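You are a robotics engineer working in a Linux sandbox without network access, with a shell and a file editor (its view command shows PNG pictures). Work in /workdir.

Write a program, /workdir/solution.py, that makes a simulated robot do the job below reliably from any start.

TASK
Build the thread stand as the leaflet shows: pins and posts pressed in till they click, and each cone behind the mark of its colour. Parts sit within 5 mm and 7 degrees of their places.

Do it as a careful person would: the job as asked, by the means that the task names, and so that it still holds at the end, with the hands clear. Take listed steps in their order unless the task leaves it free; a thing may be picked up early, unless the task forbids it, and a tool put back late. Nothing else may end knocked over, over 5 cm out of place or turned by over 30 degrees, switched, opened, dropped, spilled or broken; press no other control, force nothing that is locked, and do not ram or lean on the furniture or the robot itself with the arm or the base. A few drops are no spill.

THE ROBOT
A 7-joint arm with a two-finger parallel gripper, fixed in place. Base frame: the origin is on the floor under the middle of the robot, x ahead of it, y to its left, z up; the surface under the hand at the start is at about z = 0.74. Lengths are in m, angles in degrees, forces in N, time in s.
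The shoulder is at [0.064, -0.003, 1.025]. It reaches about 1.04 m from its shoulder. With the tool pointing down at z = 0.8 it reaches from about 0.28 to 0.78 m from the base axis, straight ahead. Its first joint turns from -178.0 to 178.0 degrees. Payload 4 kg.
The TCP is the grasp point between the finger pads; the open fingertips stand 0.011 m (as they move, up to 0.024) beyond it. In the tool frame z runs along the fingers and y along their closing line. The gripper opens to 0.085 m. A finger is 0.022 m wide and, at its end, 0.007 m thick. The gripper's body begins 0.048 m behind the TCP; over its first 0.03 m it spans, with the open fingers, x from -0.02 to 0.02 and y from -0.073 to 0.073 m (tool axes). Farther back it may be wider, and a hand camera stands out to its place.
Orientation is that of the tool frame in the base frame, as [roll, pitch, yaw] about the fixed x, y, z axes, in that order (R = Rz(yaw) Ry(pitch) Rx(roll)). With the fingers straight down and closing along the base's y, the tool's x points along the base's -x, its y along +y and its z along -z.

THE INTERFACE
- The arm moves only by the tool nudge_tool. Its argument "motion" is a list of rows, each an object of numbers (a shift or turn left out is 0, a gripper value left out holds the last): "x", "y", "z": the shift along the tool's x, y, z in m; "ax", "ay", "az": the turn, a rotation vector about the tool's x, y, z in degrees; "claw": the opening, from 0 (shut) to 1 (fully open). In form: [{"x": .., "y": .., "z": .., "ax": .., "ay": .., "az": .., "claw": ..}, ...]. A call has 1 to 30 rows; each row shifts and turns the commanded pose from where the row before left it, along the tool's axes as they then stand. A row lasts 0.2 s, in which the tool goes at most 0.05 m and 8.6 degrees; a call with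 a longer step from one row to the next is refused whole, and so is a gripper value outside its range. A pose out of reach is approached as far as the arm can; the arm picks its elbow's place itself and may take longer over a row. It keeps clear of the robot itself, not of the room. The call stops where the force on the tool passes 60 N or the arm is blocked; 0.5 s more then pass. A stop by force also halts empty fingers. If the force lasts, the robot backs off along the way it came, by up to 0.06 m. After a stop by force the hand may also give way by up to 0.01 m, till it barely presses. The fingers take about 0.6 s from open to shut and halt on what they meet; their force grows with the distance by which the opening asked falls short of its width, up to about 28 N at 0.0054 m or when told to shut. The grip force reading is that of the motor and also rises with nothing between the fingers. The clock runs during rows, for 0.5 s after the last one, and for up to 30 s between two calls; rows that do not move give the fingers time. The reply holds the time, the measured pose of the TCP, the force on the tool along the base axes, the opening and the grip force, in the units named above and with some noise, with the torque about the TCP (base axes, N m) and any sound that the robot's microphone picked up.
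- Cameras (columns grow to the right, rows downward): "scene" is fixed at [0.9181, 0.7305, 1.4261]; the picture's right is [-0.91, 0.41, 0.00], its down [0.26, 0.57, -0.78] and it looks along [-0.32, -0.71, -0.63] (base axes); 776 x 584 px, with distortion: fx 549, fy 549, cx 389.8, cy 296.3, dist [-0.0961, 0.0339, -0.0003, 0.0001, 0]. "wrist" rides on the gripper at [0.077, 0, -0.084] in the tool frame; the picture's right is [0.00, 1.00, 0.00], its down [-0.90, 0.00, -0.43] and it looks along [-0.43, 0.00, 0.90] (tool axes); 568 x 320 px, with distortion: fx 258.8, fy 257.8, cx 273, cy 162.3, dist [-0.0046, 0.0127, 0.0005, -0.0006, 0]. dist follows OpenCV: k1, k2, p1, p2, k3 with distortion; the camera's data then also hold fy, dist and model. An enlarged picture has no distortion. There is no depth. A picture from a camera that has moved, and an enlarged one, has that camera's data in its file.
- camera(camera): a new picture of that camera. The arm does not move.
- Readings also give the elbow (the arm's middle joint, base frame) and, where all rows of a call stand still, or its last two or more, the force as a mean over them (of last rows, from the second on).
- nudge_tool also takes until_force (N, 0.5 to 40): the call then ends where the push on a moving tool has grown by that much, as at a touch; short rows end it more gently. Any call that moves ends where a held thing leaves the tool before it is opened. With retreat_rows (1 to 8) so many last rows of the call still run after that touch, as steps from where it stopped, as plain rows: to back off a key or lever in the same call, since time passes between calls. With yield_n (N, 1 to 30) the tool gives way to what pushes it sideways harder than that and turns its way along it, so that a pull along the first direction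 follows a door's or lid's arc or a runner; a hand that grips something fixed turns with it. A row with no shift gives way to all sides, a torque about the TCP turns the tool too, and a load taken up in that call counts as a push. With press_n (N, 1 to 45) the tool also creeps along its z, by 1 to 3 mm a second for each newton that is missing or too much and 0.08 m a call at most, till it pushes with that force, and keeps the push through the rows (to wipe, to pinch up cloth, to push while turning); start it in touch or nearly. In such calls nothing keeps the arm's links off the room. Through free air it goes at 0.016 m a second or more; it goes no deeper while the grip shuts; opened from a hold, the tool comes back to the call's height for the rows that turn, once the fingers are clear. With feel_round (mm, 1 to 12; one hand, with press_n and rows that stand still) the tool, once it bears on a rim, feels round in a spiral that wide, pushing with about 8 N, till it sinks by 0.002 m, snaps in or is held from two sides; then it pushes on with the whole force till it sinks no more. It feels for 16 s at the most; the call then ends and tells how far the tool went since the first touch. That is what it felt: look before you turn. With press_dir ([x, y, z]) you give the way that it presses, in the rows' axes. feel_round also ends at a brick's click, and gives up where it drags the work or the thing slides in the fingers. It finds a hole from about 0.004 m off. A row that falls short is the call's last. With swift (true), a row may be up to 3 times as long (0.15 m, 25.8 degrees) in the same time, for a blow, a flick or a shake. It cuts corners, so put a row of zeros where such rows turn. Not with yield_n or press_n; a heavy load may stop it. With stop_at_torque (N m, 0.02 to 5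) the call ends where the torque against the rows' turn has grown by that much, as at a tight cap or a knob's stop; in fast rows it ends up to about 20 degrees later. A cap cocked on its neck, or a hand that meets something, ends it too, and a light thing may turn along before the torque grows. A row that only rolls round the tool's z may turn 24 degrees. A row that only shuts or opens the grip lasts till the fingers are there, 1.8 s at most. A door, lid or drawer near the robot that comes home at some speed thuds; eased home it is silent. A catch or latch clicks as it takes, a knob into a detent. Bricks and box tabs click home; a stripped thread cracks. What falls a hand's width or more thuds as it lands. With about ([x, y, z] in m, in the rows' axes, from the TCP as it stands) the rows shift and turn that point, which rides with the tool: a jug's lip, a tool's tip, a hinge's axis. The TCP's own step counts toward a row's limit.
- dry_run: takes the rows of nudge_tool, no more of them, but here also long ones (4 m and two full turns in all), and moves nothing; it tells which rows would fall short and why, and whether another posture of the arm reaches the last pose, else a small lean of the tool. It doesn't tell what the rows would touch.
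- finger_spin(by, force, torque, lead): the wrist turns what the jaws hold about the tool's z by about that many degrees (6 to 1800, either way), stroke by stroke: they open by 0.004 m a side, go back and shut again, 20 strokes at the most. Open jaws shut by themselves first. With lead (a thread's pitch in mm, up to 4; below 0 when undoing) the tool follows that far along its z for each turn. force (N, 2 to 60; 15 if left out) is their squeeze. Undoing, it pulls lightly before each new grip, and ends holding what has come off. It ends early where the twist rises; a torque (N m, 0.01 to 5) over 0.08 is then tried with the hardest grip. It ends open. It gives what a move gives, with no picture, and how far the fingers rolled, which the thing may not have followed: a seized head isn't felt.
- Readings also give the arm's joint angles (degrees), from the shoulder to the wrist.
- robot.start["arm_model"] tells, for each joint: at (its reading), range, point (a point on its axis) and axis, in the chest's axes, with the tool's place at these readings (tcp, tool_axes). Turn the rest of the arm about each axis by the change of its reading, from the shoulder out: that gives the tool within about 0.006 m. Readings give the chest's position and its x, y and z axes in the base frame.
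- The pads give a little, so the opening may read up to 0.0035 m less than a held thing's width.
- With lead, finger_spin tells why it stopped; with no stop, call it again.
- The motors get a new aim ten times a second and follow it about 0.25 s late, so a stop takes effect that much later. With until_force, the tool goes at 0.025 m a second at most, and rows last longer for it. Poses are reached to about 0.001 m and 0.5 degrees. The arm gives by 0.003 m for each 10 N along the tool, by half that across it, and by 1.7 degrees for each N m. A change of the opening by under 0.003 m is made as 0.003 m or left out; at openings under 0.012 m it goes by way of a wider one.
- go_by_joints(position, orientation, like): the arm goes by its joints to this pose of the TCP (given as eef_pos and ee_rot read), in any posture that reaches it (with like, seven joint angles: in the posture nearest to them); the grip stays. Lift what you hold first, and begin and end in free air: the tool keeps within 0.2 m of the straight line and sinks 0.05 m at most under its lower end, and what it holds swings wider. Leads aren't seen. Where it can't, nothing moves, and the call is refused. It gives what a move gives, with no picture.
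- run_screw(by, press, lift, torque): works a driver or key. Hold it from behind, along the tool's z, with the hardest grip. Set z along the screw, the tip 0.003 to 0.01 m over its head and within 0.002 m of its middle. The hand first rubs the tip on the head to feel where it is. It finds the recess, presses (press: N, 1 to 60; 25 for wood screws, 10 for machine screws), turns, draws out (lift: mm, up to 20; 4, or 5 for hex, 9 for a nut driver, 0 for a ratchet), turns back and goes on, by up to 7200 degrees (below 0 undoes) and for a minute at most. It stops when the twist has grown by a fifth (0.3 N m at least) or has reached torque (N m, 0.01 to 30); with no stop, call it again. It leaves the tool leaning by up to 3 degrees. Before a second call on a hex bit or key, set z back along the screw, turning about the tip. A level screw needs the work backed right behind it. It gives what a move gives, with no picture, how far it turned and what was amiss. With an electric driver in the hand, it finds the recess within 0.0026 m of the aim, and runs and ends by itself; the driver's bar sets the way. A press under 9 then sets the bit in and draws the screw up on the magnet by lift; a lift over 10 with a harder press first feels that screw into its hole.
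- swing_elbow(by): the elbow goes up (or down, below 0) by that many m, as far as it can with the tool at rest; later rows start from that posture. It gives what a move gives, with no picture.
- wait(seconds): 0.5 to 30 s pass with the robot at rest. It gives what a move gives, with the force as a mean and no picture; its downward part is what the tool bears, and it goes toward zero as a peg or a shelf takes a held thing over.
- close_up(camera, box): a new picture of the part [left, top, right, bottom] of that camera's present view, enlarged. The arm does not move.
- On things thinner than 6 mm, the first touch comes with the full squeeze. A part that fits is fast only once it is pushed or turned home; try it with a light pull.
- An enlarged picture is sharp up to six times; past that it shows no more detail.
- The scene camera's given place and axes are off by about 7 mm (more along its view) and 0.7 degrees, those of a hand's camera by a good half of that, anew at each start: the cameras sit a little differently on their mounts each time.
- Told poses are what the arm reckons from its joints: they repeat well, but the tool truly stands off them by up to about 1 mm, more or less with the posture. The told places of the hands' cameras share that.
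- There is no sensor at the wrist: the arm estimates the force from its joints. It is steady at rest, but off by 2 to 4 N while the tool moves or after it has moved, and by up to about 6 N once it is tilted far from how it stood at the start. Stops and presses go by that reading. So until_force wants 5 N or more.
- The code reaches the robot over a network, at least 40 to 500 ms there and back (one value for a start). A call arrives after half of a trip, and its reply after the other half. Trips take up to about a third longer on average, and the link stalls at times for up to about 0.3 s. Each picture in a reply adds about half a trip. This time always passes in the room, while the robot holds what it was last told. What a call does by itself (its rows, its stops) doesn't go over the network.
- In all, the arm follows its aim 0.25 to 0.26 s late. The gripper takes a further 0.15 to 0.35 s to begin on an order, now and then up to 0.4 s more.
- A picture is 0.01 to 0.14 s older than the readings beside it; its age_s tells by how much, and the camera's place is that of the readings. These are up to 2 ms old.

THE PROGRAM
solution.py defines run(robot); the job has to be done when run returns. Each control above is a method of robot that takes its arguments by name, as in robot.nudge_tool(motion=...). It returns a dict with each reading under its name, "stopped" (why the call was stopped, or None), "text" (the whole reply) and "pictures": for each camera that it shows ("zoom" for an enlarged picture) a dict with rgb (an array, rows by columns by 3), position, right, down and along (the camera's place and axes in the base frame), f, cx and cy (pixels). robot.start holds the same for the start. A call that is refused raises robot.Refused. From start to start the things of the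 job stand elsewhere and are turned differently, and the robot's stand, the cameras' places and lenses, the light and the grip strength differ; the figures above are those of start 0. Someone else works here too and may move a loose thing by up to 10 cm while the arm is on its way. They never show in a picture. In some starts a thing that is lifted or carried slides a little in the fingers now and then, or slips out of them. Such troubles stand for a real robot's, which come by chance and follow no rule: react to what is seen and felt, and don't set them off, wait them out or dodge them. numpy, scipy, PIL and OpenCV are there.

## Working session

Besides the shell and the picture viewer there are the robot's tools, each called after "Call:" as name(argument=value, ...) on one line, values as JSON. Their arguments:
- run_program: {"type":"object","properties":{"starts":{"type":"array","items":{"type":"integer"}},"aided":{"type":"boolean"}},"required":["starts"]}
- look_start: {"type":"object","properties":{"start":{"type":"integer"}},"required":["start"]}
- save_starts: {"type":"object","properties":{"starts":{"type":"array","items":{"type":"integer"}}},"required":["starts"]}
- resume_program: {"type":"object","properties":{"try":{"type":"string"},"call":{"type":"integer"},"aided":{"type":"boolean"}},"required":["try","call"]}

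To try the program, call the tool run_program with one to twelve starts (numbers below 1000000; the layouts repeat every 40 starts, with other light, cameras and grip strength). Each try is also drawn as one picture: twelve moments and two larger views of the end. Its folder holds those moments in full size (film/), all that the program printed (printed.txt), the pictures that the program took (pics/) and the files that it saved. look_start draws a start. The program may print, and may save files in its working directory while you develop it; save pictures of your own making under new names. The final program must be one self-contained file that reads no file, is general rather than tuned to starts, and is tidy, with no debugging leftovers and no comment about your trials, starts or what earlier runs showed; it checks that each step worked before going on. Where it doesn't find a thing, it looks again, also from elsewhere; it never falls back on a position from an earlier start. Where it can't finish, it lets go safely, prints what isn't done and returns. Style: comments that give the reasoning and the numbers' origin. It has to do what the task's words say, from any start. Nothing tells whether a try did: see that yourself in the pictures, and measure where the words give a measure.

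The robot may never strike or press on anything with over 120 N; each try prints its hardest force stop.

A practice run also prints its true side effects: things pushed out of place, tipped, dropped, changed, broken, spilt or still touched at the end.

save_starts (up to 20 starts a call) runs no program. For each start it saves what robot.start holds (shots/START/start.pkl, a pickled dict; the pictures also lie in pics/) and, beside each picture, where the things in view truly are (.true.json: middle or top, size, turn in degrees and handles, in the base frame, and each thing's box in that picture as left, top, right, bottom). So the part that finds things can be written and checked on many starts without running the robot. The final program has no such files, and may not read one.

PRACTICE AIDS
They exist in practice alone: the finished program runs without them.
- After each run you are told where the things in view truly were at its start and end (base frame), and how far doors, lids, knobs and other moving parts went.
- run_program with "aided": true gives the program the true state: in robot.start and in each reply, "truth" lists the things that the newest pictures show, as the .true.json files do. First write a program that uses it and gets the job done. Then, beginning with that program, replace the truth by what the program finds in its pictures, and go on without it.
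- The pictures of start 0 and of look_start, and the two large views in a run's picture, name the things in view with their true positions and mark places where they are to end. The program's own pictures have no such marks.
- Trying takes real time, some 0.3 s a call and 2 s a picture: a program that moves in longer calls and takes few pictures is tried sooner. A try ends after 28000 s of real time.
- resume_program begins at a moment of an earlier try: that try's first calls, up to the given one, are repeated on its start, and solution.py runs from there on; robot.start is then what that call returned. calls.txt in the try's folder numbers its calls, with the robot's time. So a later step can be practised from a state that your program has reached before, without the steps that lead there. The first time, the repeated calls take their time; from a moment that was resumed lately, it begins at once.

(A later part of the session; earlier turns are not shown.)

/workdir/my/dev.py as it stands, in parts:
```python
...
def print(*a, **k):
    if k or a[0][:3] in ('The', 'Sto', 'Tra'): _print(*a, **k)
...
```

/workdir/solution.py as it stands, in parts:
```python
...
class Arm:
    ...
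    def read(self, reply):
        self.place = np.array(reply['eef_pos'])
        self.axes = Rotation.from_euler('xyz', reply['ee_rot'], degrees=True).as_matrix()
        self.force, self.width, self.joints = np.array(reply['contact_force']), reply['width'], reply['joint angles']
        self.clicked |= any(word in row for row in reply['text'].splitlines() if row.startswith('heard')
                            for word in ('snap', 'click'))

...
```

Call:
run_program(starts=[248,249,250,251,252,253,254,255,256,257,258,259])

```text
start 248: the program ran to its end; ended at 745 s after 434 calls; force stops 0; side effects: none; picture: runs/052_start248/film.png
truly, at the start (base frame, m): thread stand base middle [0.772, -0.009, 0.751], turned 88.0 degrees; felted saucer middle [0.75, -0.225, 0.753], turned 90.0 degrees; cone holder middle [0.75, 0.247, 0.768], turned 90.0 degrees; red overlocker cone middle [0.66, 0.327, 0.803], turned 90.0 degrees; felted saucer middle [0.66, -0.225, 0.753], turned 90.0 degrees; cone holder middle [0.66, 0.247, 0.768], turned 90.0 degrees; yellow overlocker cone middle [0.57, 0.327, 0.803], turned 90.0 degrees; felted saucer middle [0.57, -0.225, 0.753], turned 90.0 degrees; cone holder middle [0.57, 0.247, 0.768], turned 90.0 degrees; blue overlocker cone middle [0.75, 0.327, 0.803], turned 90.0 degrees; thread guide middle [0.66, -0.365, 0.761], turned 180.0 degrees; spool pin middle [0.75, 0.187, 0.81], turned 90.0 degrees; spool pin middle [0.66, 0.187, 0.81], turned 90.0 degrees; spool pin middle [0.57, 0.187, 0.81], turned 90.0 degrees; tall post middle [0.69, -0.305, 0.864], turned 90.0 degrees; tall post middle [0.59, -0.305, 0.864], turned 90.0 degrees
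truly, at the end (base frame, m): thread stand base middle [0.688, -0.009, 0.751], turned 90.0 degrees; felted saucer middle [0.685, 0.069, 0.767], turned 104.0 degrees; red overlocker cone middle [0.685, -0.087, 0.828], turned 60.0 degrees; felted saucer middle [0.685, -0.009, 0.767], turned 105.0 degrees; cone holder middle [0.685, -0.009, 0.793], turned 60.0 degrees; yellow overlocker cone middle [0.685, -0.009, 0.828], turned 50.0 degrees; felted saucer middle [0.683, -0.087, 0.767], turned 140.0 degrees; blue overlocker cone middle [0.685, 0.069, 0.828], turned 50.0 degrees; thread guide middle [0.684, -0.009, 0.968], turned 90.0 degrees; spool pin middle [0.685, -0.009, 0.811], turned 75.0 degrees; spool pin middle [0.685, 0.069, 0.811], turned 75.0 degrees; spool pin middle [0.684, -0.087, 0.811], turned 75.0 degrees; tall post middle [0.683, -0.144, 0.865], turned 120.0 degrees; tall post middle [0.684, 0.126, 0.865], turned 120.0 degrees; thread stand leaflet middle [0.387, -0.004, 0.873], turned 90.0 degrees
The thread stand is built.

start 249: the program ran to its end; ended at 669 s after 421 calls; force stops 0; side effects: none; picture: runs/052_start249/film.png
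truly, at the start (base frame, m): thread stand base middle [0.75, -0.01, 0.751], turned 90.0 degrees; felted saucer middle [0.75, -0.225, 0.753], turned 90.0 degrees; cone holder middle [0.75, 0.247, 0.768], turned 90.0 degrees; red overlocker cone middle [0.66, 0.327, 0.803], turned 90.0 degrees; felted saucer middle [0.66, -0.225, 0.753], turned 90.0 degrees; cone holder middle [0.66, 0.247, 0.768], turned 90.0 degrees; yellow overlocker cone middle [0.57, 0.327, 0.803], turned 90.0 degrees; felted saucer middle [0.57, -0.225, 0.753], turned 90.0 degrees; cone holder middle [0.57, 0.247, 0.768], turned 90.0 degrees; blue overlocker cone middle [0.75, 0.327, 0.803], turned 90.0 degrees; thread guide middle [0.66, -0.365, 0.761], turned 180.0 degrees; spool pin middle [0.75, 0.187, 0.81], turned 90.0 degrees; spool pin middle [0.66, 0.187, 0.81], turned 90.0 degrees; spool pin middle [0.57, 0.187, 0.81], turned 90.0 degrees; tall post middle [0.69, -0.305, 0.864], turned 90.0 degrees; tall post middle [0.59, -0.305, 0.864], turned 90.0 degrees
truly, at the end (base frame, m): thread stand base middle [0.69, -0.01, 0.751], turned 90.0 degrees; felted saucer middle [0.687, 0.068, 0.767], turned 105.0 degrees; red overlocker cone middle [0.685, -0.088, 0.828], turned 60.0 degrees; felted saucer middle [0.686, -0.01, 0.767], turned 105.0 degrees; cone holder middle [0.686, -0.01, 0.793], turned 60.0 degrees; yellow overlocker cone middle [0.685, -0.01, 0.828], turned 50.0 degrees; felted saucer middle [0.685, -0.088, 0.767], turned 140.0 degrees; blue overlocker cone middle [0.686, 0.067, 0.828], turned 40.0 degrees; thread guide middle [0.686, -0.011, 0.968], turned 90.0 degrees; spool pin middle [0.686, -0.01, 0.811], turned 75.0 degrees; spool pin middle [0.687, 0.068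, 0.811], turned 75.0 degrees; spool pin middle [0.686, -0.088, 0.811], turned 75.0 degrees; tall post middle [0.686, -0.145, 0.865], turned 120.0 degrees; tall post middle [0.687, 0.125, 0.865], turned 120.0 degrees; thread stand leaflet middle [0.39, -0.001, 0.873], turned 90.0 degrees
The thread stand is built.

start 250: the program ran to its end; ended at 639 s after 441 calls; force stops 0; side effects: none; picture: runs/052_start250/film.png
truly, at the start (base frame, m): thread stand base middle [0.75, -0.01, 0.751], turned 90.0 degrees; felted saucer middle [0.75, -0.225, 0.753], turned 90.0 degrees; cone holder middle [0.75, 0.247, 0.768], turned 90.0 degrees; red overlocker cone middle [0.66, 0.327, 0.803], turned 90.0 degrees; felted saucer middle [0.66, -0.225, 0.753], turned 90.0 degrees; cone holder middle [0.66, 0.247, 0.768], turned 90.0 degrees; yellow overlocker cone middle [0.57, 0.327, 0.803], turned 90.0 degrees; felted saucer middle [0.57, -0.225, 0.753], turned 90.0 degrees; cone holder middle [0.57, 0.247, 0.768], turned 90.0 degrees; blue overlocker cone middle [0.75, 0.327, 0.803], turned 90.0 degrees; thread guide middle [0.66, -0.365, 0.761], turned 180.0 degrees; spool pin middle [0.75, 0.187, 0.81], turned 90.0 degrees; spool pin middle [0.66, 0.187, 0.81], turned 90.0 degrees; spool pin middle [0.57, 0.187, 0.81], turned 90.0 degrees; tall post middle [0.69, -0.305, 0.864], turned 90.0 degrees; tall post middle [0.59, -0.305, 0.864], turned 90.0 degrees
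truly, at the end (base frame, m): thread stand base middle [0.688, -0.01, 0.751], turned 90.0 degrees; felted saucer middle [0.684, 0.068, 0.767], turned 105.0 degrees; red overlocker cone middle [0.684, -0.088, 0.828], turned 60.0 degrees; felted saucer middle [0.685, -0.01, 0.767], turned 105.0 degrees; cone holder middle [0.686, -0.01, 0.793], turned 15.0 degrees; yellow overlocker cone middle [0.686, -0.01, 0.828], turned 50.0 degrees; felted saucer middle [0.685, -0.088, 0.767], turned 140.0 degrees; blue overlocker cone middle [0.685, 0.069, 0.828], turned 40.0 degrees; thread guide middle [0.684, -0.011, 0.968], turned 90.0 degrees; spool pin middle [0.685, -0.01, 0.811], turned 75.0 degrees; spool pin middle [0.685, 0.068, 0.811], turned 75.0 degrees; spool pin middle [0.685, -0.088, 0.811], turned 75.0 degrees; tall post middle [0.684, -0.145, 0.865], turned 120.0 degrees; tall post middle [0.685, 0.125, 0.865], turned 120.0 degrees; thread stand leaflet middle [0.391, 0.007, 0.873], turned 89.0 degrees
holder: it is no longer where it was
The thread stand is built.

start 251: the program ran to its end; ended at 785 s after 442 calls; force stops 0; side effects: none; picture: runs/052_start251/film.png
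truly, at the start (base frame, m): thread stand base middle [0.772, -0.009, 0.751], turned 94.0 degrees; felted saucer middle [0.75, -0.225, 0.753], turned 90.0 degrees; cone holder middle [0.75, 0.247, 0.768], turned 90.0 degrees; red overlocker cone middle [0.66, 0.327, 0.803], turned 90.0 degrees; felted saucer middle [0.66, -0.225, 0.753], turned 90.0 degrees; cone holder middle [0.66, 0.247, 0.768], turned 90.0 degrees; yellow overlocker cone middle [0.57, 0.327, 0.803], turned 90.0 degrees; felted saucer middle [0.57, -0.225, 0.753], turned 90.0 degrees; cone holder middle [0.57, 0.247, 0.768], turned 90.0 degrees; blue overlocker cone middle [0.75, 0.327, 0.803], turned 90.0 degrees; thread guide middle [0.66, -0.365, 0.761], turned 180.0 degrees; spool pin middle [0.75, 0.187, 0.81], turned 90.0 degrees; spool pin middle [0.66, 0.187, 0.81], turned 90.0 degrees; spool pin middle [0.57, 0.187, 0.81], turned 90.0 degrees; tall post middle [0.69, -0.305, 0.864], turned 90.0 degrees; tall post middle [0.59, -0.305, 0.864], turned 90.0 degrees
truly, at the end (base frame, m): thread stand base middle [0.689, -0.009, 0.751], turned 90.0 degrees; felted saucer middle [0.686, 0.069, 0.767], turned 105.0 degrees; red overlocker cone middle [0.685, -0.086, 0.828], turned 60.0 degrees; felted saucer middle [0.686, -0.009, 0.767], turned 105.0 degrees; cone holder middle [0.685, -0.009, 0.793], turned 61.0 degrees; yellow overlocker cone middle [0.684, -0.009, 0.828], turned 50.0 degrees; felted saucer middle [0.686, -0.086, 0.767], turned 140.0 degrees; blue overlocker cone middle [0.686, 0.069, 0.828], turned 50.0 degrees; thread guide middle [0.685, -0.009, 0.968], turned 90.0 degrees; spool pin middle [0.686, 0.069, 0.811], turned 75.0 degrees; spool pin middle [0.685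, -0.009, 0.811], turned 75.0 degrees; spool pin middle [0.685, -0.087, 0.811], turned 75.0 degrees; tall post middle [0.685, -0.144, 0.865], turned 120.0 degrees; tall post middle [0.685, 0.126, 0.865], turned 120.0 degrees; thread stand leaflet middle [0.388, 0.006, 0.873], turned 89.0 degrees
holder: it is no longer where it was
The thread stand is built.

start 252: the program ran to its end; ended at 666 s after 440 calls; force stops 0; side effects: none; picture: runs/052_start252/film.png
truly, at the start (base frame, m): thread stand base middle [0.75, -0.01, 0.751], turned 90.0 degrees; felted saucer middle [0.75, -0.225, 0.753], turned 90.0 degrees; cone holder middle [0.75, 0.247, 0.768], turned 90.0 degrees; red overlocker cone middle [0.66, 0.327, 0.803], turned 90.0 degrees; felted saucer middle [0.66, -0.225, 0.753], turned 90.0 degrees; cone holder middle [0.66, 0.247, 0.768], turned 90.0 degrees; yellow overlocker cone middle [0.57, 0.327, 0.803], turned 90.0 degrees; felted saucer middle [0.57, -0.225, 0.753], turned 90.0 degrees; cone holder middle [0.57, 0.247, 0.768], turned 90.0 degrees; blue overlocker cone middle [0.75, 0.327, 0.803], turned 90.0 degrees; thread guide middle [0.66, -0.365, 0.761], turned 180.0 degrees; spool pin middle [0.75, 0.187, 0.81], turned 90.0 degrees; spool pin middle [0.66, 0.187, 0.81], turned 90.0 degrees; spool pin middle [0.57, 0.187, 0.81], turned 90.0 degrees; tall post middle [0.69, -0.305, 0.864], turned 90.0 degrees; tall post middle [0.59, -0.305, 0.864], turned 90.0 degrees
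truly, at the end (base frame, m): thread stand base middle [0.689, -0.01, 0.751], turned 90.0 degrees; felted saucer middle [0.686, 0.068, 0.767], turned 105.0 degrees; red overlocker cone middle [0.684, -0.088, 0.828], turned 60.0 degrees; felted saucer middle [0.685, -0.01, 0.767], turned 105.0 degrees; cone holder middle [0.684, -0.01, 0.793], turned 62.0 degrees; yellow overlocker cone middle [0.684, -0.01, 0.828], turned 50.0 degrees; felted saucer middle [0.685, -0.087, 0.767], turned 140.0 degrees; blue overlocker cone middle [0.685, 0.069, 0.828], turned 40.0 degrees; thread guide middle [0.685, -0.01, 0.968], turned 89.0 degrees; spool pin middle [0.684, -0.01, 0.811], turned 75.0 degrees; spool pin middle [0.685, 0.068, 0.811], turned 75.0 degrees; spool pin middle [0.685, -0.087, 0.811], turned 75.0 degrees; tall post middle [0.684, -0.144, 0.865], turned 120.0 degrees; tall post middle [0.685, 0.126, 0.865], turned 120.0 degrees; thread stand leaflet middle [0.389, -0.012, 0.873], turned 91.0 degrees
The thread stand is built.

start 253: the program ran to its end; ended at 743 s after 436 calls; force stops 0; side effects: none; picture: runs/052_start253/film.png
truly, at the start (base frame, m): thread stand base middle [0.75, -0.01, 0.751], turned 90.0 degrees; felted saucer middle [0.75, -0.225, 0.753], turned 90.0 degrees; cone holder middle [0.756, 0.254, 0.768], turned 88.0 degrees; red overlocker cone middle [0.669, 0.337, 0.803], turned 88.0 degrees; felted saucer middle [0.66, -0.225, 0.753], turned 90.0 degrees; cone holder middle [0.666, 0.257, 0.768], turned 88.0 degrees; yellow overlocker cone middle [0.579, 0.34, 0.803], turned 88.0 degrees; felted saucer middle [0.57, -0.225, 0.753], turned 90.0 degrees; cone holder middle [0.576, 0.26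, 0.768], turned 88.0 degrees; blue overlocker cone middle [0.758, 0.334, 0.803], turned 88.0 degrees; thread guide middle [0.66, -0.365, 0.761], turned 180.0 degrees; spool pin middle [0.754, 0.194, 0.81], turned 88.0 degrees; spool pin middle [0.664, 0.197, 0.81], turned 88.0 degrees; spool pin middle [0.574, 0.2, 0.81], turned 88.0 degrees; tall post middle [0.69, -0.305, 0.864], turned 90.0 degrees; tall post middle [0.59, -0.305, 0.864], turned 90.0 degrees
truly, at the end (base frame, m): thread stand base middle [0.689, -0.01, 0.751], turned 90.0 degrees; felted saucer middle [0.687, 0.068, 0.767], turned 105.0 degrees; red overlocker cone middle [0.685, -0.09, 0.828], turned 58.0 degrees; felted saucer middle [0.686, -0.01, 0.767], turned 105.0 degrees; cone holder middle [0.686, -0.01, 0.793], turned 58.0 degrees; yellow overlocker cone middle [0.686, -0.01, 0.828], turned 48.0 degrees; felted saucer middle [0.686, -0.089, 0.767], turned 140.0 degrees; blue overlocker cone middle [0.686, 0.066, 0.828], turned 39.0 degrees; thread guide middle [0.685, -0.011, 0.968], turned 90.0 degrees; spool pin middle [0.686, 0.067, 0.811], turned 73.0 degrees; spool pin middle [0.685, -0.01, 0.811], turned 73.0 degrees; spool pin middle [0.685, -0.089, 0.811], turned 73.0 degrees; tall post middle [0.685, -0.145, 0.865], turned 120.0 degrees; tall post middle [0.686, 0.125, 0.865], turned 120.0 degrees; thread stand leaflet middle [0.391, -0.022, 0.873], turned 92.0 degrees
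The thread stand is built.

start 254: the program ran to its end; ended at 685 s after 458 calls; force stops 0; side effects: none; picture: runs/052_start254/film.png
truly, at the start (base frame, m): thread stand base middle [0.75, -0.01, 0.751], turned 90.0 degrees; felted saucer middle [0.75, -0.225, 0.753], turned 90.0 degrees; cone holder middle [0.756, 0.254, 0.768], turned 90.0 degrees; red overlocker cone middle [0.666, 0.334, 0.803], turned 90.0 degrees; felted saucer middle [0.66, -0.225, 0.753], turned 90.0 degrees; cone holder middle [0.666, 0.254, 0.768], turned 90.0 degrees; yellow overlocker cone middle [0.576, 0.334, 0.803], turned 90.0 degrees; felted saucer middle [0.57, -0.225, 0.753], turned 90.0 degrees; cone holder middle [0.576, 0.254, 0.768], turned 90.0 degrees; blue overlocker cone middle [0.756, 0.334, 0.803], turned 90.0 degrees; thread guide middle [0.66, -0.365, 0.761], turned 180.0 degrees; spool pin middle [0.756, 0.194, 0.81], turned 90.0 degrees; spool pin middle [0.666, 0.194, 0.81], turned 90.0 degrees; spool pin middle [0.576, 0.194, 0.81], turned 90.0 degrees; tall post middle [0.69, -0.305, 0.864], turned 90.0 degrees; tall post middle [0.59, -0.305, 0.864], turned 90.0 degrees
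truly, at the end (base frame, m): thread stand base middle [0.689, -0.01, 0.751], turned 90.0 degrees; felted saucer middle [0.685, 0.067, 0.767], turned 105.0 degrees; red overlocker cone middle [0.687, -0.088, 0.828], turned 59.0 degrees; felted saucer middle [0.686, -0.01, 0.767], turned 105.0 degrees; cone holder middle [0.686, -0.011, 0.793], turned 57.0 degrees; yellow overlocker cone middle [0.686, -0.011, 0.828], turned 50.0 degrees; felted saucer middle [0.686, -0.089, 0.767], turned 141.0 degrees; blue overlocker cone middle [0.686, 0.067, 0.828], turned 40.0 degrees; thread guide middle [0.686, -0.011, 0.968], turned 90.0 degrees; spool pin middle [0.685, 0.067, 0.811], turned 75.0 degrees; spool pin middle [0.686, -0.011, 0.811], turned 75.0 degrees; spool pin middle [0.686, -0.089, 0.811], turned 75.0 degrees; tall post middle [0.685, -0.145, 0.865], turned 120.0 degrees; tall post middle [0.686, 0.125, 0.865], turned 120.0 degrees; thread stand leaflet middle [0.395, -0.009, 0.873], turned 90.0 degrees
holder: it is no longer where it was
The thread stand is built.

start 255: the program ran to its end; ended at 642 s after 436 calls; force stops 0; side effects: none; picture: runs/052_start255/film.png
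truly, at the start (base frame, m): thread stand base middle [0.777, -0.007, 0.751], turned 94.0 degrees; felted saucer middle [0.75, -0.225, 0.753], turned 90.0 degrees; cone holder middle [0.75, 0.247, 0.768], turned 90.0 degrees; red overlocker cone middle [0.66, 0.327, 0.803], turned 90.0 degrees; felted saucer middle [0.66, -0.225, 0.753], turned 90.0 degrees; cone holder middle [0.66, 0.247, 0.768], turned 90.0 degrees; yellow overlocker cone middle [0.57, 0.327, 0.803], turned 90.0 degrees; felted saucer middle [0.57, -0.225, 0.753], turned 90.0 degrees; cone holder middle [0.57, 0.247, 0.768], turned 90.0 degrees; blue overlocker cone middle [0.75, 0.327, 0.803], turned 90.0 degrees; thread guide middle [0.66, -0.365, 0.761], turned 180.0 degrees; spool pin middle [0.75, 0.187, 0.81], turned 90.0 degrees; spool pin middle [0.66, 0.187, 0.81], turned 90.0 degrees; spool pin middle [0.57, 0.187, 0.81], turned 90.0 degrees; tall post middle [0.69, -0.305, 0.864], turned 90.0 degrees; tall post middle [0.59, -0.305, 0.864], turned 90.0 degrees
truly, at the end (base frame, m): thread stand base middle [0.689, -0.007, 0.751], turned 90.0 degrees; felted saucer middle [0.686, 0.07, 0.767], turned 105.0 degrees; red overlocker cone middle [0.685, -0.085, 0.828], turned 60.0 degrees; felted saucer middle [0.686, -0.007, 0.767], turned 105.0 degrees; cone holder middle [0.686, -0.008, 0.793], turned 60.0 degrees; yellow overlocker cone middle [0.686, -0.008, 0.828], turned 50.0 degrees; felted saucer middle [0.686, -0.085, 0.767], turned 140.0 degrees; blue overlocker cone middle [0.686, 0.069, 0.828], turned 40.0 degrees; thread guide middle [0.685, -0.008, 0.968], turned 90.0 degrees; spool pin middle [0.686, -0.008, 0.811], turned 75.0 degrees; spool pin middle [0.686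, 0.07, 0.811], turned 75.0 degrees; spool pin middle [0.685, -0.085, 0.811], turned 75.0 degrees; tall post middle [0.685, -0.142, 0.865], turned 120.0 degrees; tall post middle [0.685, 0.128, 0.865], turned 119.0 degrees; thread stand leaflet middle [0.385, 0.006, 0.873], turned 89.0 degrees
The thread stand is built.

start 256: the program ran to its end; ended at 632 s after 429 calls; force stops 0; side effects: none; picture: runs/052_start256/film.png
truly, at the start (base frame, m): thread stand base middle [0.75, -0.01, 0.751], turned 90.0 degrees; felted saucer middle [0.75, -0.225, 0.753], turned 90.0 degrees; cone holder middle [0.75, 0.247, 0.768], turned 90.0 degrees; red overlocker cone middle [0.66, 0.327, 0.803], turned 90.0 degrees; felted saucer middle [0.66, -0.225, 0.753], turned 90.0 degrees; cone holder middle [0.66, 0.247, 0.768], turned 90.0 degrees; yellow overlocker cone middle [0.57, 0.327, 0.803], turned 90.0 degrees; felted saucer middle [0.57, -0.225, 0.753], turned 90.0 degrees; cone holder middle [0.57, 0.247, 0.768], turned 90.0 degrees; blue overlocker cone middle [0.75, 0.327, 0.803], turned 90.0 degrees; thread guide middle [0.66, -0.365, 0.761], turned 180.0 degrees; spool pin middle [0.75, 0.187, 0.81], turned 90.0 degrees; spool pin middle [0.66, 0.187, 0.81], turned 90.0 degrees; spool pin middle [0.57, 0.187, 0.81], turned 90.0 degrees; tall post middle [0.69, -0.305, 0.864], turned 90.0 degrees; tall post middle [0.59, -0.305, 0.864], turned 90.0 degrees
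truly, at the end (base frame, m): thread stand base middle [0.685, -0.01, 0.751], turned 90.0 degrees; felted saucer middle [0.682, 0.068, 0.767], turned 106.0 degrees; red overlocker cone middle [0.68, -0.089, 0.828], turned 60.0 degrees; felted saucer middle [0.682, -0.01, 0.767], turned 105.0 degrees; cone holder middle [0.682, -0.01, 0.793], turned 61.0 degrees; yellow overlocker cone middle [0.682, -0.01, 0.828], turned 50.0 degrees; felted saucer middle [0.682, -0.088, 0.767], turned 140.0 degrees; blue overlocker cone middle [0.681, 0.069, 0.828], turned 39.0 degrees; thread guide middle [0.68, -0.009, 0.968], turned 90.0 degrees; spool pin middle [0.682, -0.01, 0.811], turned 75.0 degrees; spool pin middle [0.681, 0.069, 0.811], turned 75.0 degrees; spool pin middle [0.681, -0.088, 0.811], turned 75.0 degrees; tall post middle [0.681, -0.145, 0.865], turned 120.0 degrees; tall post middle [0.681, 0.125, 0.865], turned 120.0 degrees; thread stand leaflet middle [0.391, -0.017, 0.873], turned 89.0 degrees
The thread stand is built.

start 257: the program ran to its end; ended at 768 s after 489 calls; force stops 0; side effects: none; picture: runs/052_start257/film.png
truly, at the start (base frame, m): thread stand base middle [0.75, -0.01, 0.751], turned 90.0 degrees; felted saucer middle [0.75, -0.225, 0.753], turned 90.0 degrees; cone holder middle [0.75, 0.247, 0.768], turned 90.0 degrees; red overlocker cone middle [0.66, 0.327, 0.803], turned 90.0 degrees; felted saucer middle [0.66, -0.225, 0.753], turned 90.0 degrees; cone holder middle [0.66, 0.247, 0.768], turned 90.0 degrees; yellow overlocker cone middle [0.57, 0.327, 0.803], turned 90.0 degrees; felted saucer middle [0.57, -0.225, 0.753], turned 90.0 degrees; cone holder middle [0.57, 0.247, 0.768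], turned 90.0 degrees; blue overlocker cone middle [0.75, 0.327, 0.803], turned 90.0 degrees; thread guide middle [0.66, -0.365, 0.761], turned 180.0 degrees; spool pin middle [0.75, 0.187, 0.81], turned 90.0 degrees; spool pin middle [0.66, 0.187, 0.81], turned 90.0 degrees; spool pin middle [0.57, 0.187, 0.81], turned 90.0 degrees; tall post middle [0.69, -0.305, 0.864], turned 90.0 degrees; tall post middle [0.59, -0.305, 0.864], turned 90.0 degrees
truly, at the end (base frame, m): thread stand base middle [0.686, -0.011, 0.751], turned 90.0 degrees; felted saucer middle [0.682, 0.067, 0.767], turned 105.0 degrees; red overlocker cone middle [0.683, -0.089, 0.828], turned 60.0 degrees; felted saucer middle [0.681, -0.01, 0.767], turned 105.0 degrees; cone holder middle [0.682, -0.011, 0.793], turned 60.0 degrees; yellow overlocker cone middle [0.682, -0.011, 0.828], turned 48.0 degrees; felted saucer middle [0.682, -0.089, 0.767], turned 140.0 degrees; blue overlocker cone middle [0.683, 0.068, 0.828], turned 50.0 degrees; thread guide middle [0.682, -0.011, 0.968], turned 90.0 degrees; spool pin middle [0.682, -0.01, 0.811], turned 75.0 degrees; spool pin middle [0.682, 0.068, 0.811], turned 75.0 degrees; spool pin middle [0.682, -0.089, 0.811], turned 75.0 degrees; tall post middle [0.682, -0.146, 0.865], turned 119.0 degrees; tall post middle [0.682, 0.124, 0.865], turned -155.0 degrees; thread stand leaflet middle [0.391, 0.058, 0.873], turned 89.0 degrees
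holder: it is no longer where it was
post: it slipped out of the fingers
guide: it slipped out of the fingers
The thread stand is built.

start 258: the program ran to its end; ended at 847 s after 440 calls; force stops 0; side effects: none; picture: runs/052_start258/film.png
truly, at the start (base frame, m): thread stand base middle [0.75, -0.01, 0.751], turned 90.0 degrees; felted saucer middle [0.75, -0.225, 0.753], turned 90.0 degrees; cone holder middle [0.75, 0.247, 0.768], turned 90.0 degrees; red overlocker cone middle [0.66, 0.327, 0.803], turned 90.0 degrees; felted saucer middle [0.66, -0.225, 0.753], turned 90.0 degrees; cone holder middle [0.66, 0.247, 0.768], turned 90.0 degrees; yellow overlocker cone middle [0.57, 0.327, 0.803], turned 90.0 degrees; felted saucer middle [0.57, -0.225, 0.753], turned 90.0 degrees; cone holder middle [0.57, 0.247, 0.768], turned 90.0 degrees; blue overlocker cone middle [0.75, 0.327, 0.803], turned 90.0 degrees; thread guide middle [0.66, -0.365, 0.761], turned 180.0 degrees; spool pin middle [0.75, 0.187, 0.81], turned 90.0 degrees; spool pin middle [0.66, 0.187, 0.81], turned 90.0 degrees; spool pin middle [0.57, 0.187, 0.81], turned 90.0 degrees; tall post middle [0.69, -0.305, 0.864], turned 90.0 degrees; tall post middle [0.59, -0.305, 0.864], turned 90.0 degrees
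truly, at the end (base frame, m): thread stand base middle [0.688, -0.01, 0.751], turned 90.0 degrees; felted saucer middle [0.685, 0.067, 0.767], turned 105.0 degrees; red overlocker cone middle [0.685, -0.088, 0.828], turned 60.0 degrees; felted saucer middle [0.684, -0.011, 0.767], turned 105.0 degrees; cone holder middle [0.685, -0.011, 0.793], turned 60.0 degrees; yellow overlocker cone middle [0.685, -0.011, 0.828], turned 50.0 degrees; felted saucer middle [0.684, -0.088, 0.767], turned 140.0 degrees; blue overlocker cone middle [0.685, 0.067, 0.828], turned 40.0 degrees; thread guide middle [0.683, -0.011, 0.968], turned 90.0 degrees; spool pin middle [0.684, -0.011, 0.811], turned 75.0 degrees; spool pin middle [0.684, 0.068, 0.811], turned 75.0 degrees; spool pin middle [0.684, -0.088, 0.811], turned 75.0 degrees; tall post middle [0.683, -0.145, 0.865], turned 120.0 degrees; tall post middle [0.684, 0.125, 0.865], turned 120.0 degrees; thread stand leaflet middle [0.393, 0.009, 0.873], turned 90.0 degrees
The thread stand is built.

start 259: the program ran to its end; ended at 827 s after 450 calls; force stops 0; side effects: none; picture: runs/052_start259/film.png
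truly, at the start (base frame, m): thread stand base middle [0.75, -0.01, 0.751], turned 90.0 degrees; felted saucer middle [0.75, -0.225, 0.753], turned 90.0 degrees; cone holder middle [0.75, 0.247, 0.768], turned 90.0 degrees; red overlocker cone middle [0.66, 0.327, 0.803], turned 90.0 degrees; felted saucer middle [0.66, -0.225, 0.753], turned 90.0 degrees; cone holder middle [0.66, 0.247, 0.768], turned 90.0 degrees; yellow overlocker cone middle [0.57, 0.327, 0.803], turned 90.0 degrees; felted saucer middle [0.57, -0.225, 0.753], turned 90.0 degrees; cone holder middle [0.57, 0.247, 0.768], turned 90.0 degrees; blue overlocker cone middle [0.75, 0.327, 0.803], turned 90.0 degrees; thread guide middle [0.66, -0.365, 0.761], turned 180.0 degrees; spool pin middle [0.75, 0.187, 0.81], turned 90.0 degrees; spool pin middle [0.66, 0.187, 0.81], turned 90.0 degrees; spool pin middle [0.57, 0.187, 0.81], turned 90.0 degrees; tall post middle [0.69, -0.305, 0.864], turned 90.0 degrees; tall post middle [0.59, -0.305, 0.864], turned 90.0 degrees
truly, at the end (base frame, m): thread stand base middle [0.689, -0.01, 0.751], turned 90.0 degrees; felted saucer middle [0.686, 0.068, 0.767], turned 105.0 degrees; red overlocker cone middle [0.684, -0.089, 0.828], turned 56.0 degrees; felted saucer middle [0.686, -0.01, 0.767], turned 105.0 degrees; cone holder middle [0.686, -0.011, 0.793], turned 60.0 degrees; yellow overlocker cone middle [0.686, -0.011, 0.828], turned 50.0 degrees; felted saucer middle [0.684, -0.088, 0.767], turned 141.0 degrees; blue overlocker cone middle [0.685, 0.067, 0.828], turned 41.0 degrees; thread guide middle [0.685, -0.009, 0.968], turned 90.0 degrees; spool pin middle [0.686, -0.011, 0.811], turned 75.0 degrees; spool pin middle [0.685,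 0.067, 0.811], turned 75.0 degrees; spool pin middle [0.684, -0.089, 0.811], turned 75.0 degrees; tall post middle [0.685, -0.145, 0.865], turned 120.0 degrees; tall post middle [0.686, 0.125, 0.865], turned 120.0 degrees; thread stand leaflet middle [0.393, 0.002, 0.873], turned 91.0 degrees
red cone: it slipped out of the fingers
The thread stand is built.
```

View /workdir/runs/052_start257/film.png

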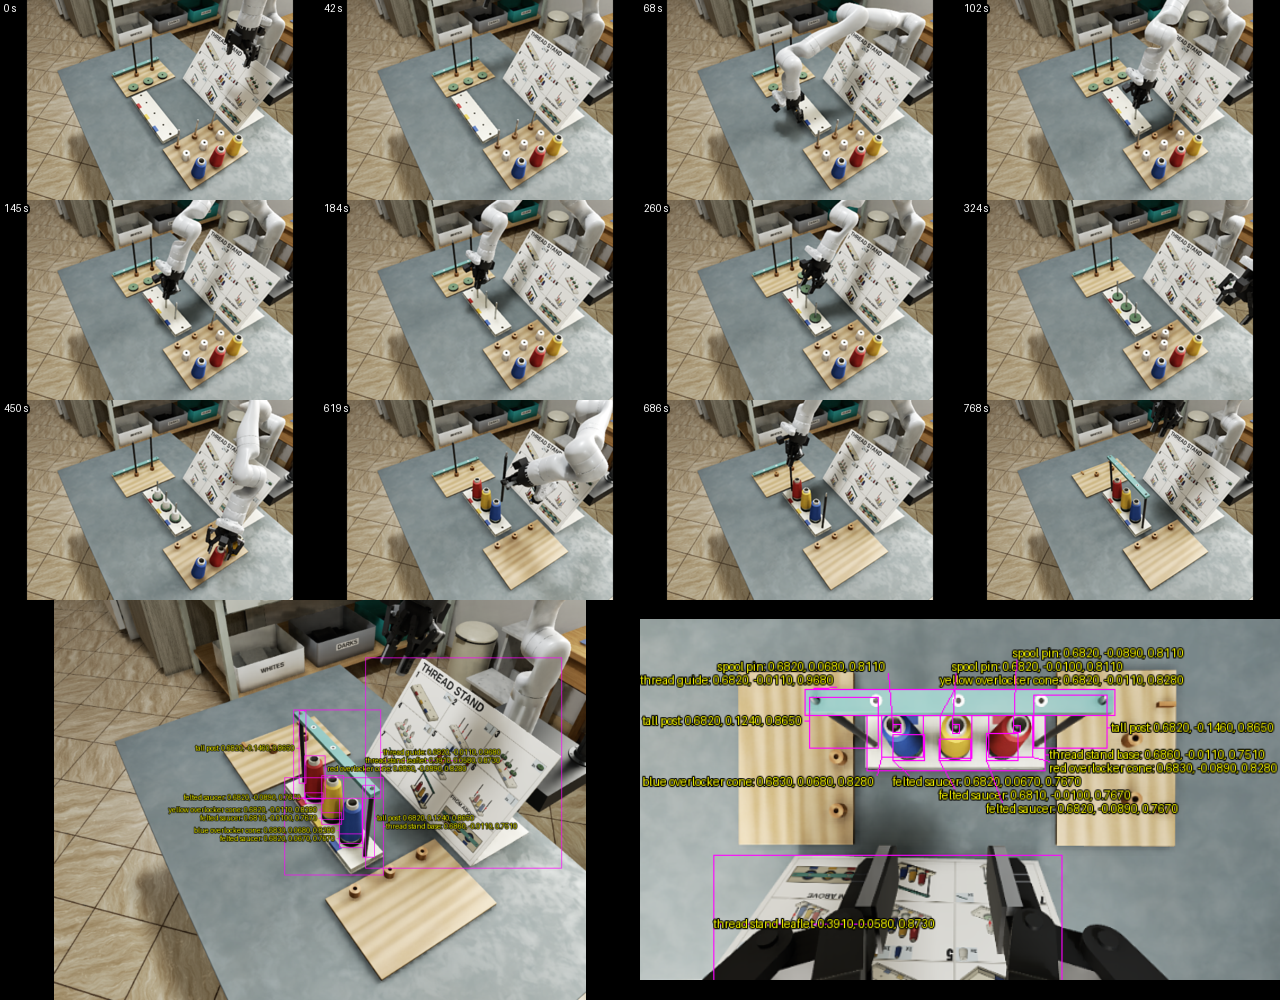

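```bash
cd /workdir; ls runs/052_start257 runs/052_start257/film; head -5 runs/052_start257/calls.txt; grep -il leaflet shots/17/* shots/17/pics/* 2>/dev/null; ls runs | grep -E 'start(17|137|217|257)$'
```

```text
runs/052_start257:
calls.txt
film
film.png
pics
printed.txt
solution.py

runs/052_start257/film:
00_0s.png
01_42s.png
02_68s.png
03_102s.png
04_145s.png
05_184s.png
06_260s.png
07_324s.png
08_450s.png
09_619s.png
10_686s.png
11_768s.png
1 0.1 s camera
2 1.8 s nudge_tool
3 9.8 s go_by_joints
4 10.9 s nudge_tool
5 11.0 s close_up
021_start137
024_start217
052_start257
```

```bash
cd /workdir; cat > my/chk52.py <<'EOF'
import glob, cv2, numpy as np, sys, re
run = sys.argv[1]
tiles=[]
for d in sorted(glob.glob(f'runs/{run}_start*')):
    f=sorted(glob.glob(d+'/film/*.png'))
    a,b=cv2.imread(f[1]),cv2.imread(f[-1])
    a0=cv2.imread(f[0])
    h,w=a.shape[:2]
    m=np.zeros((h,w),np.uint8); m[int(.35*h):int(.65*h),int(.66*w):int(.84*w)]=255
    g0,g1=cv2.cvtColor(a0,cv2.COLOR_BGR2GRAY),cv2.cvtColor(b,cv2.COLOR_BGR2GRAY)
    p=cv2.goodFeaturesToTrack(g0,150,0.01,4,mask=m)
    q,st,_=cv2.calcOpticalFlowPyrLK(g0,g1,p,None)
    print(d,(h,w),'leaflet px shift',np.round(np.median((q-p)[st==1],0),2), 'snaps', len(re.findall('snap',open(d+'/calls.txt').read())))
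    t=cv2.resize(b[int(.2*h):int(.8*h),int(.33*w):int(.73*w)],(400,450),interpolation=cv2.INTER_CUBIC)
    cv2.putText(t,d[-3:],(5,25),0,0.8,(0,0,255),2); tiles.append(t)
while len(tiles)%4: tiles.append(0*tiles[0])
cv2.imwrite(f'my/ends{run}.png',np.vstack([np.hstack(tiles[i:i+4]) for i in range(0,len(tiles),4)]))
EOF
python my/chk52.py 052; cmp solution.py runs/052_start257/solution.py && echo same
cat > my/unused.py <<'EOF'
import ast,re,collections
s=open('/workdir/solution.py').read(); t=ast.parse(s)
loads=collections.Counter([n.id for n in ast.walk(t) if isinstance(n,ast.Name) and isinstance(n.ctx,ast.Load)]+[n.attr for n in ast.walk(t) if isinstance(n,ast.Attribute) and isinstance(n.ctx,ast.Load)])
for n in ast.walk(t):
    if isinstance(n,(ast.FunctionDef,ast.ClassDef)) and not loads[n.name] and not n.name.startswith('__'): print('def',n.name)
    if isinstance(n,ast.Attribute) and isinstance(n.ctx,ast.Store) and not loads[n.attr]: print('attr',n.attr)
    if isinstance(n,ast.Name) and isinstance(n.ctx,ast.Store) and not loads[n.id] and n.id!='_': print('name',n.id,n.lineno)
    if isinstance(n,ast.FunctionDef):
        L={m.id for m in ast.walk(n) if isinstance(m,ast.Name) and isinstance(m.ctx,ast.Load)}
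        S={m.id for m in ast.walk(n) if isinstance(m,ast.Name) and isinstance(m.ctx,ast.Store)}|{a.arg for a in n.args.args}
        if S-L-{'_','self'}: print('local',n.name,S-L-{'_','self'})
print(re.findall(r'truth|open\(|imwrite|pickle|start \d+|sleep',s))
EOF
python my/unused.py
```

```text
runs/052_start248 (400, 640) leaflet px shift [-0.04 -0.18] snaps 0
runs/052_start249 (400, 640) leaflet px shift [0.07 0.09] snaps 0
runs/052_start250 (400, 640) leaflet px shift [-0.07  0.02] snaps 0
runs/052_start251 (400, 640) leaflet px shift [-0.  0.] snaps 0
runs/052_start252 (400, 640) leaflet px shift [-0. -0.] snaps 0
runs/052_start253 (400, 640) leaflet px shift [0.05 0.04] snaps 0
runs/052_start254 (400, 640) leaflet px shift [-0.01 -0.  ] snaps 0
runs/052_start255 (400, 640) leaflet px shift [-0.01 -0.  ] snaps 0
runs/052_start256 (400, 640) leaflet px shift [-0. -0.] snaps 0
runs/052_start257 (400, 640) leaflet px shift [-0.09 -0.04] snaps 0
runs/052_start258 (400, 640) leaflet px shift [-0.01  0.03] snaps 0
runs/052_start259 (400, 640) leaflet px shift [0. 0.] snaps 0
same
def run
[]
```

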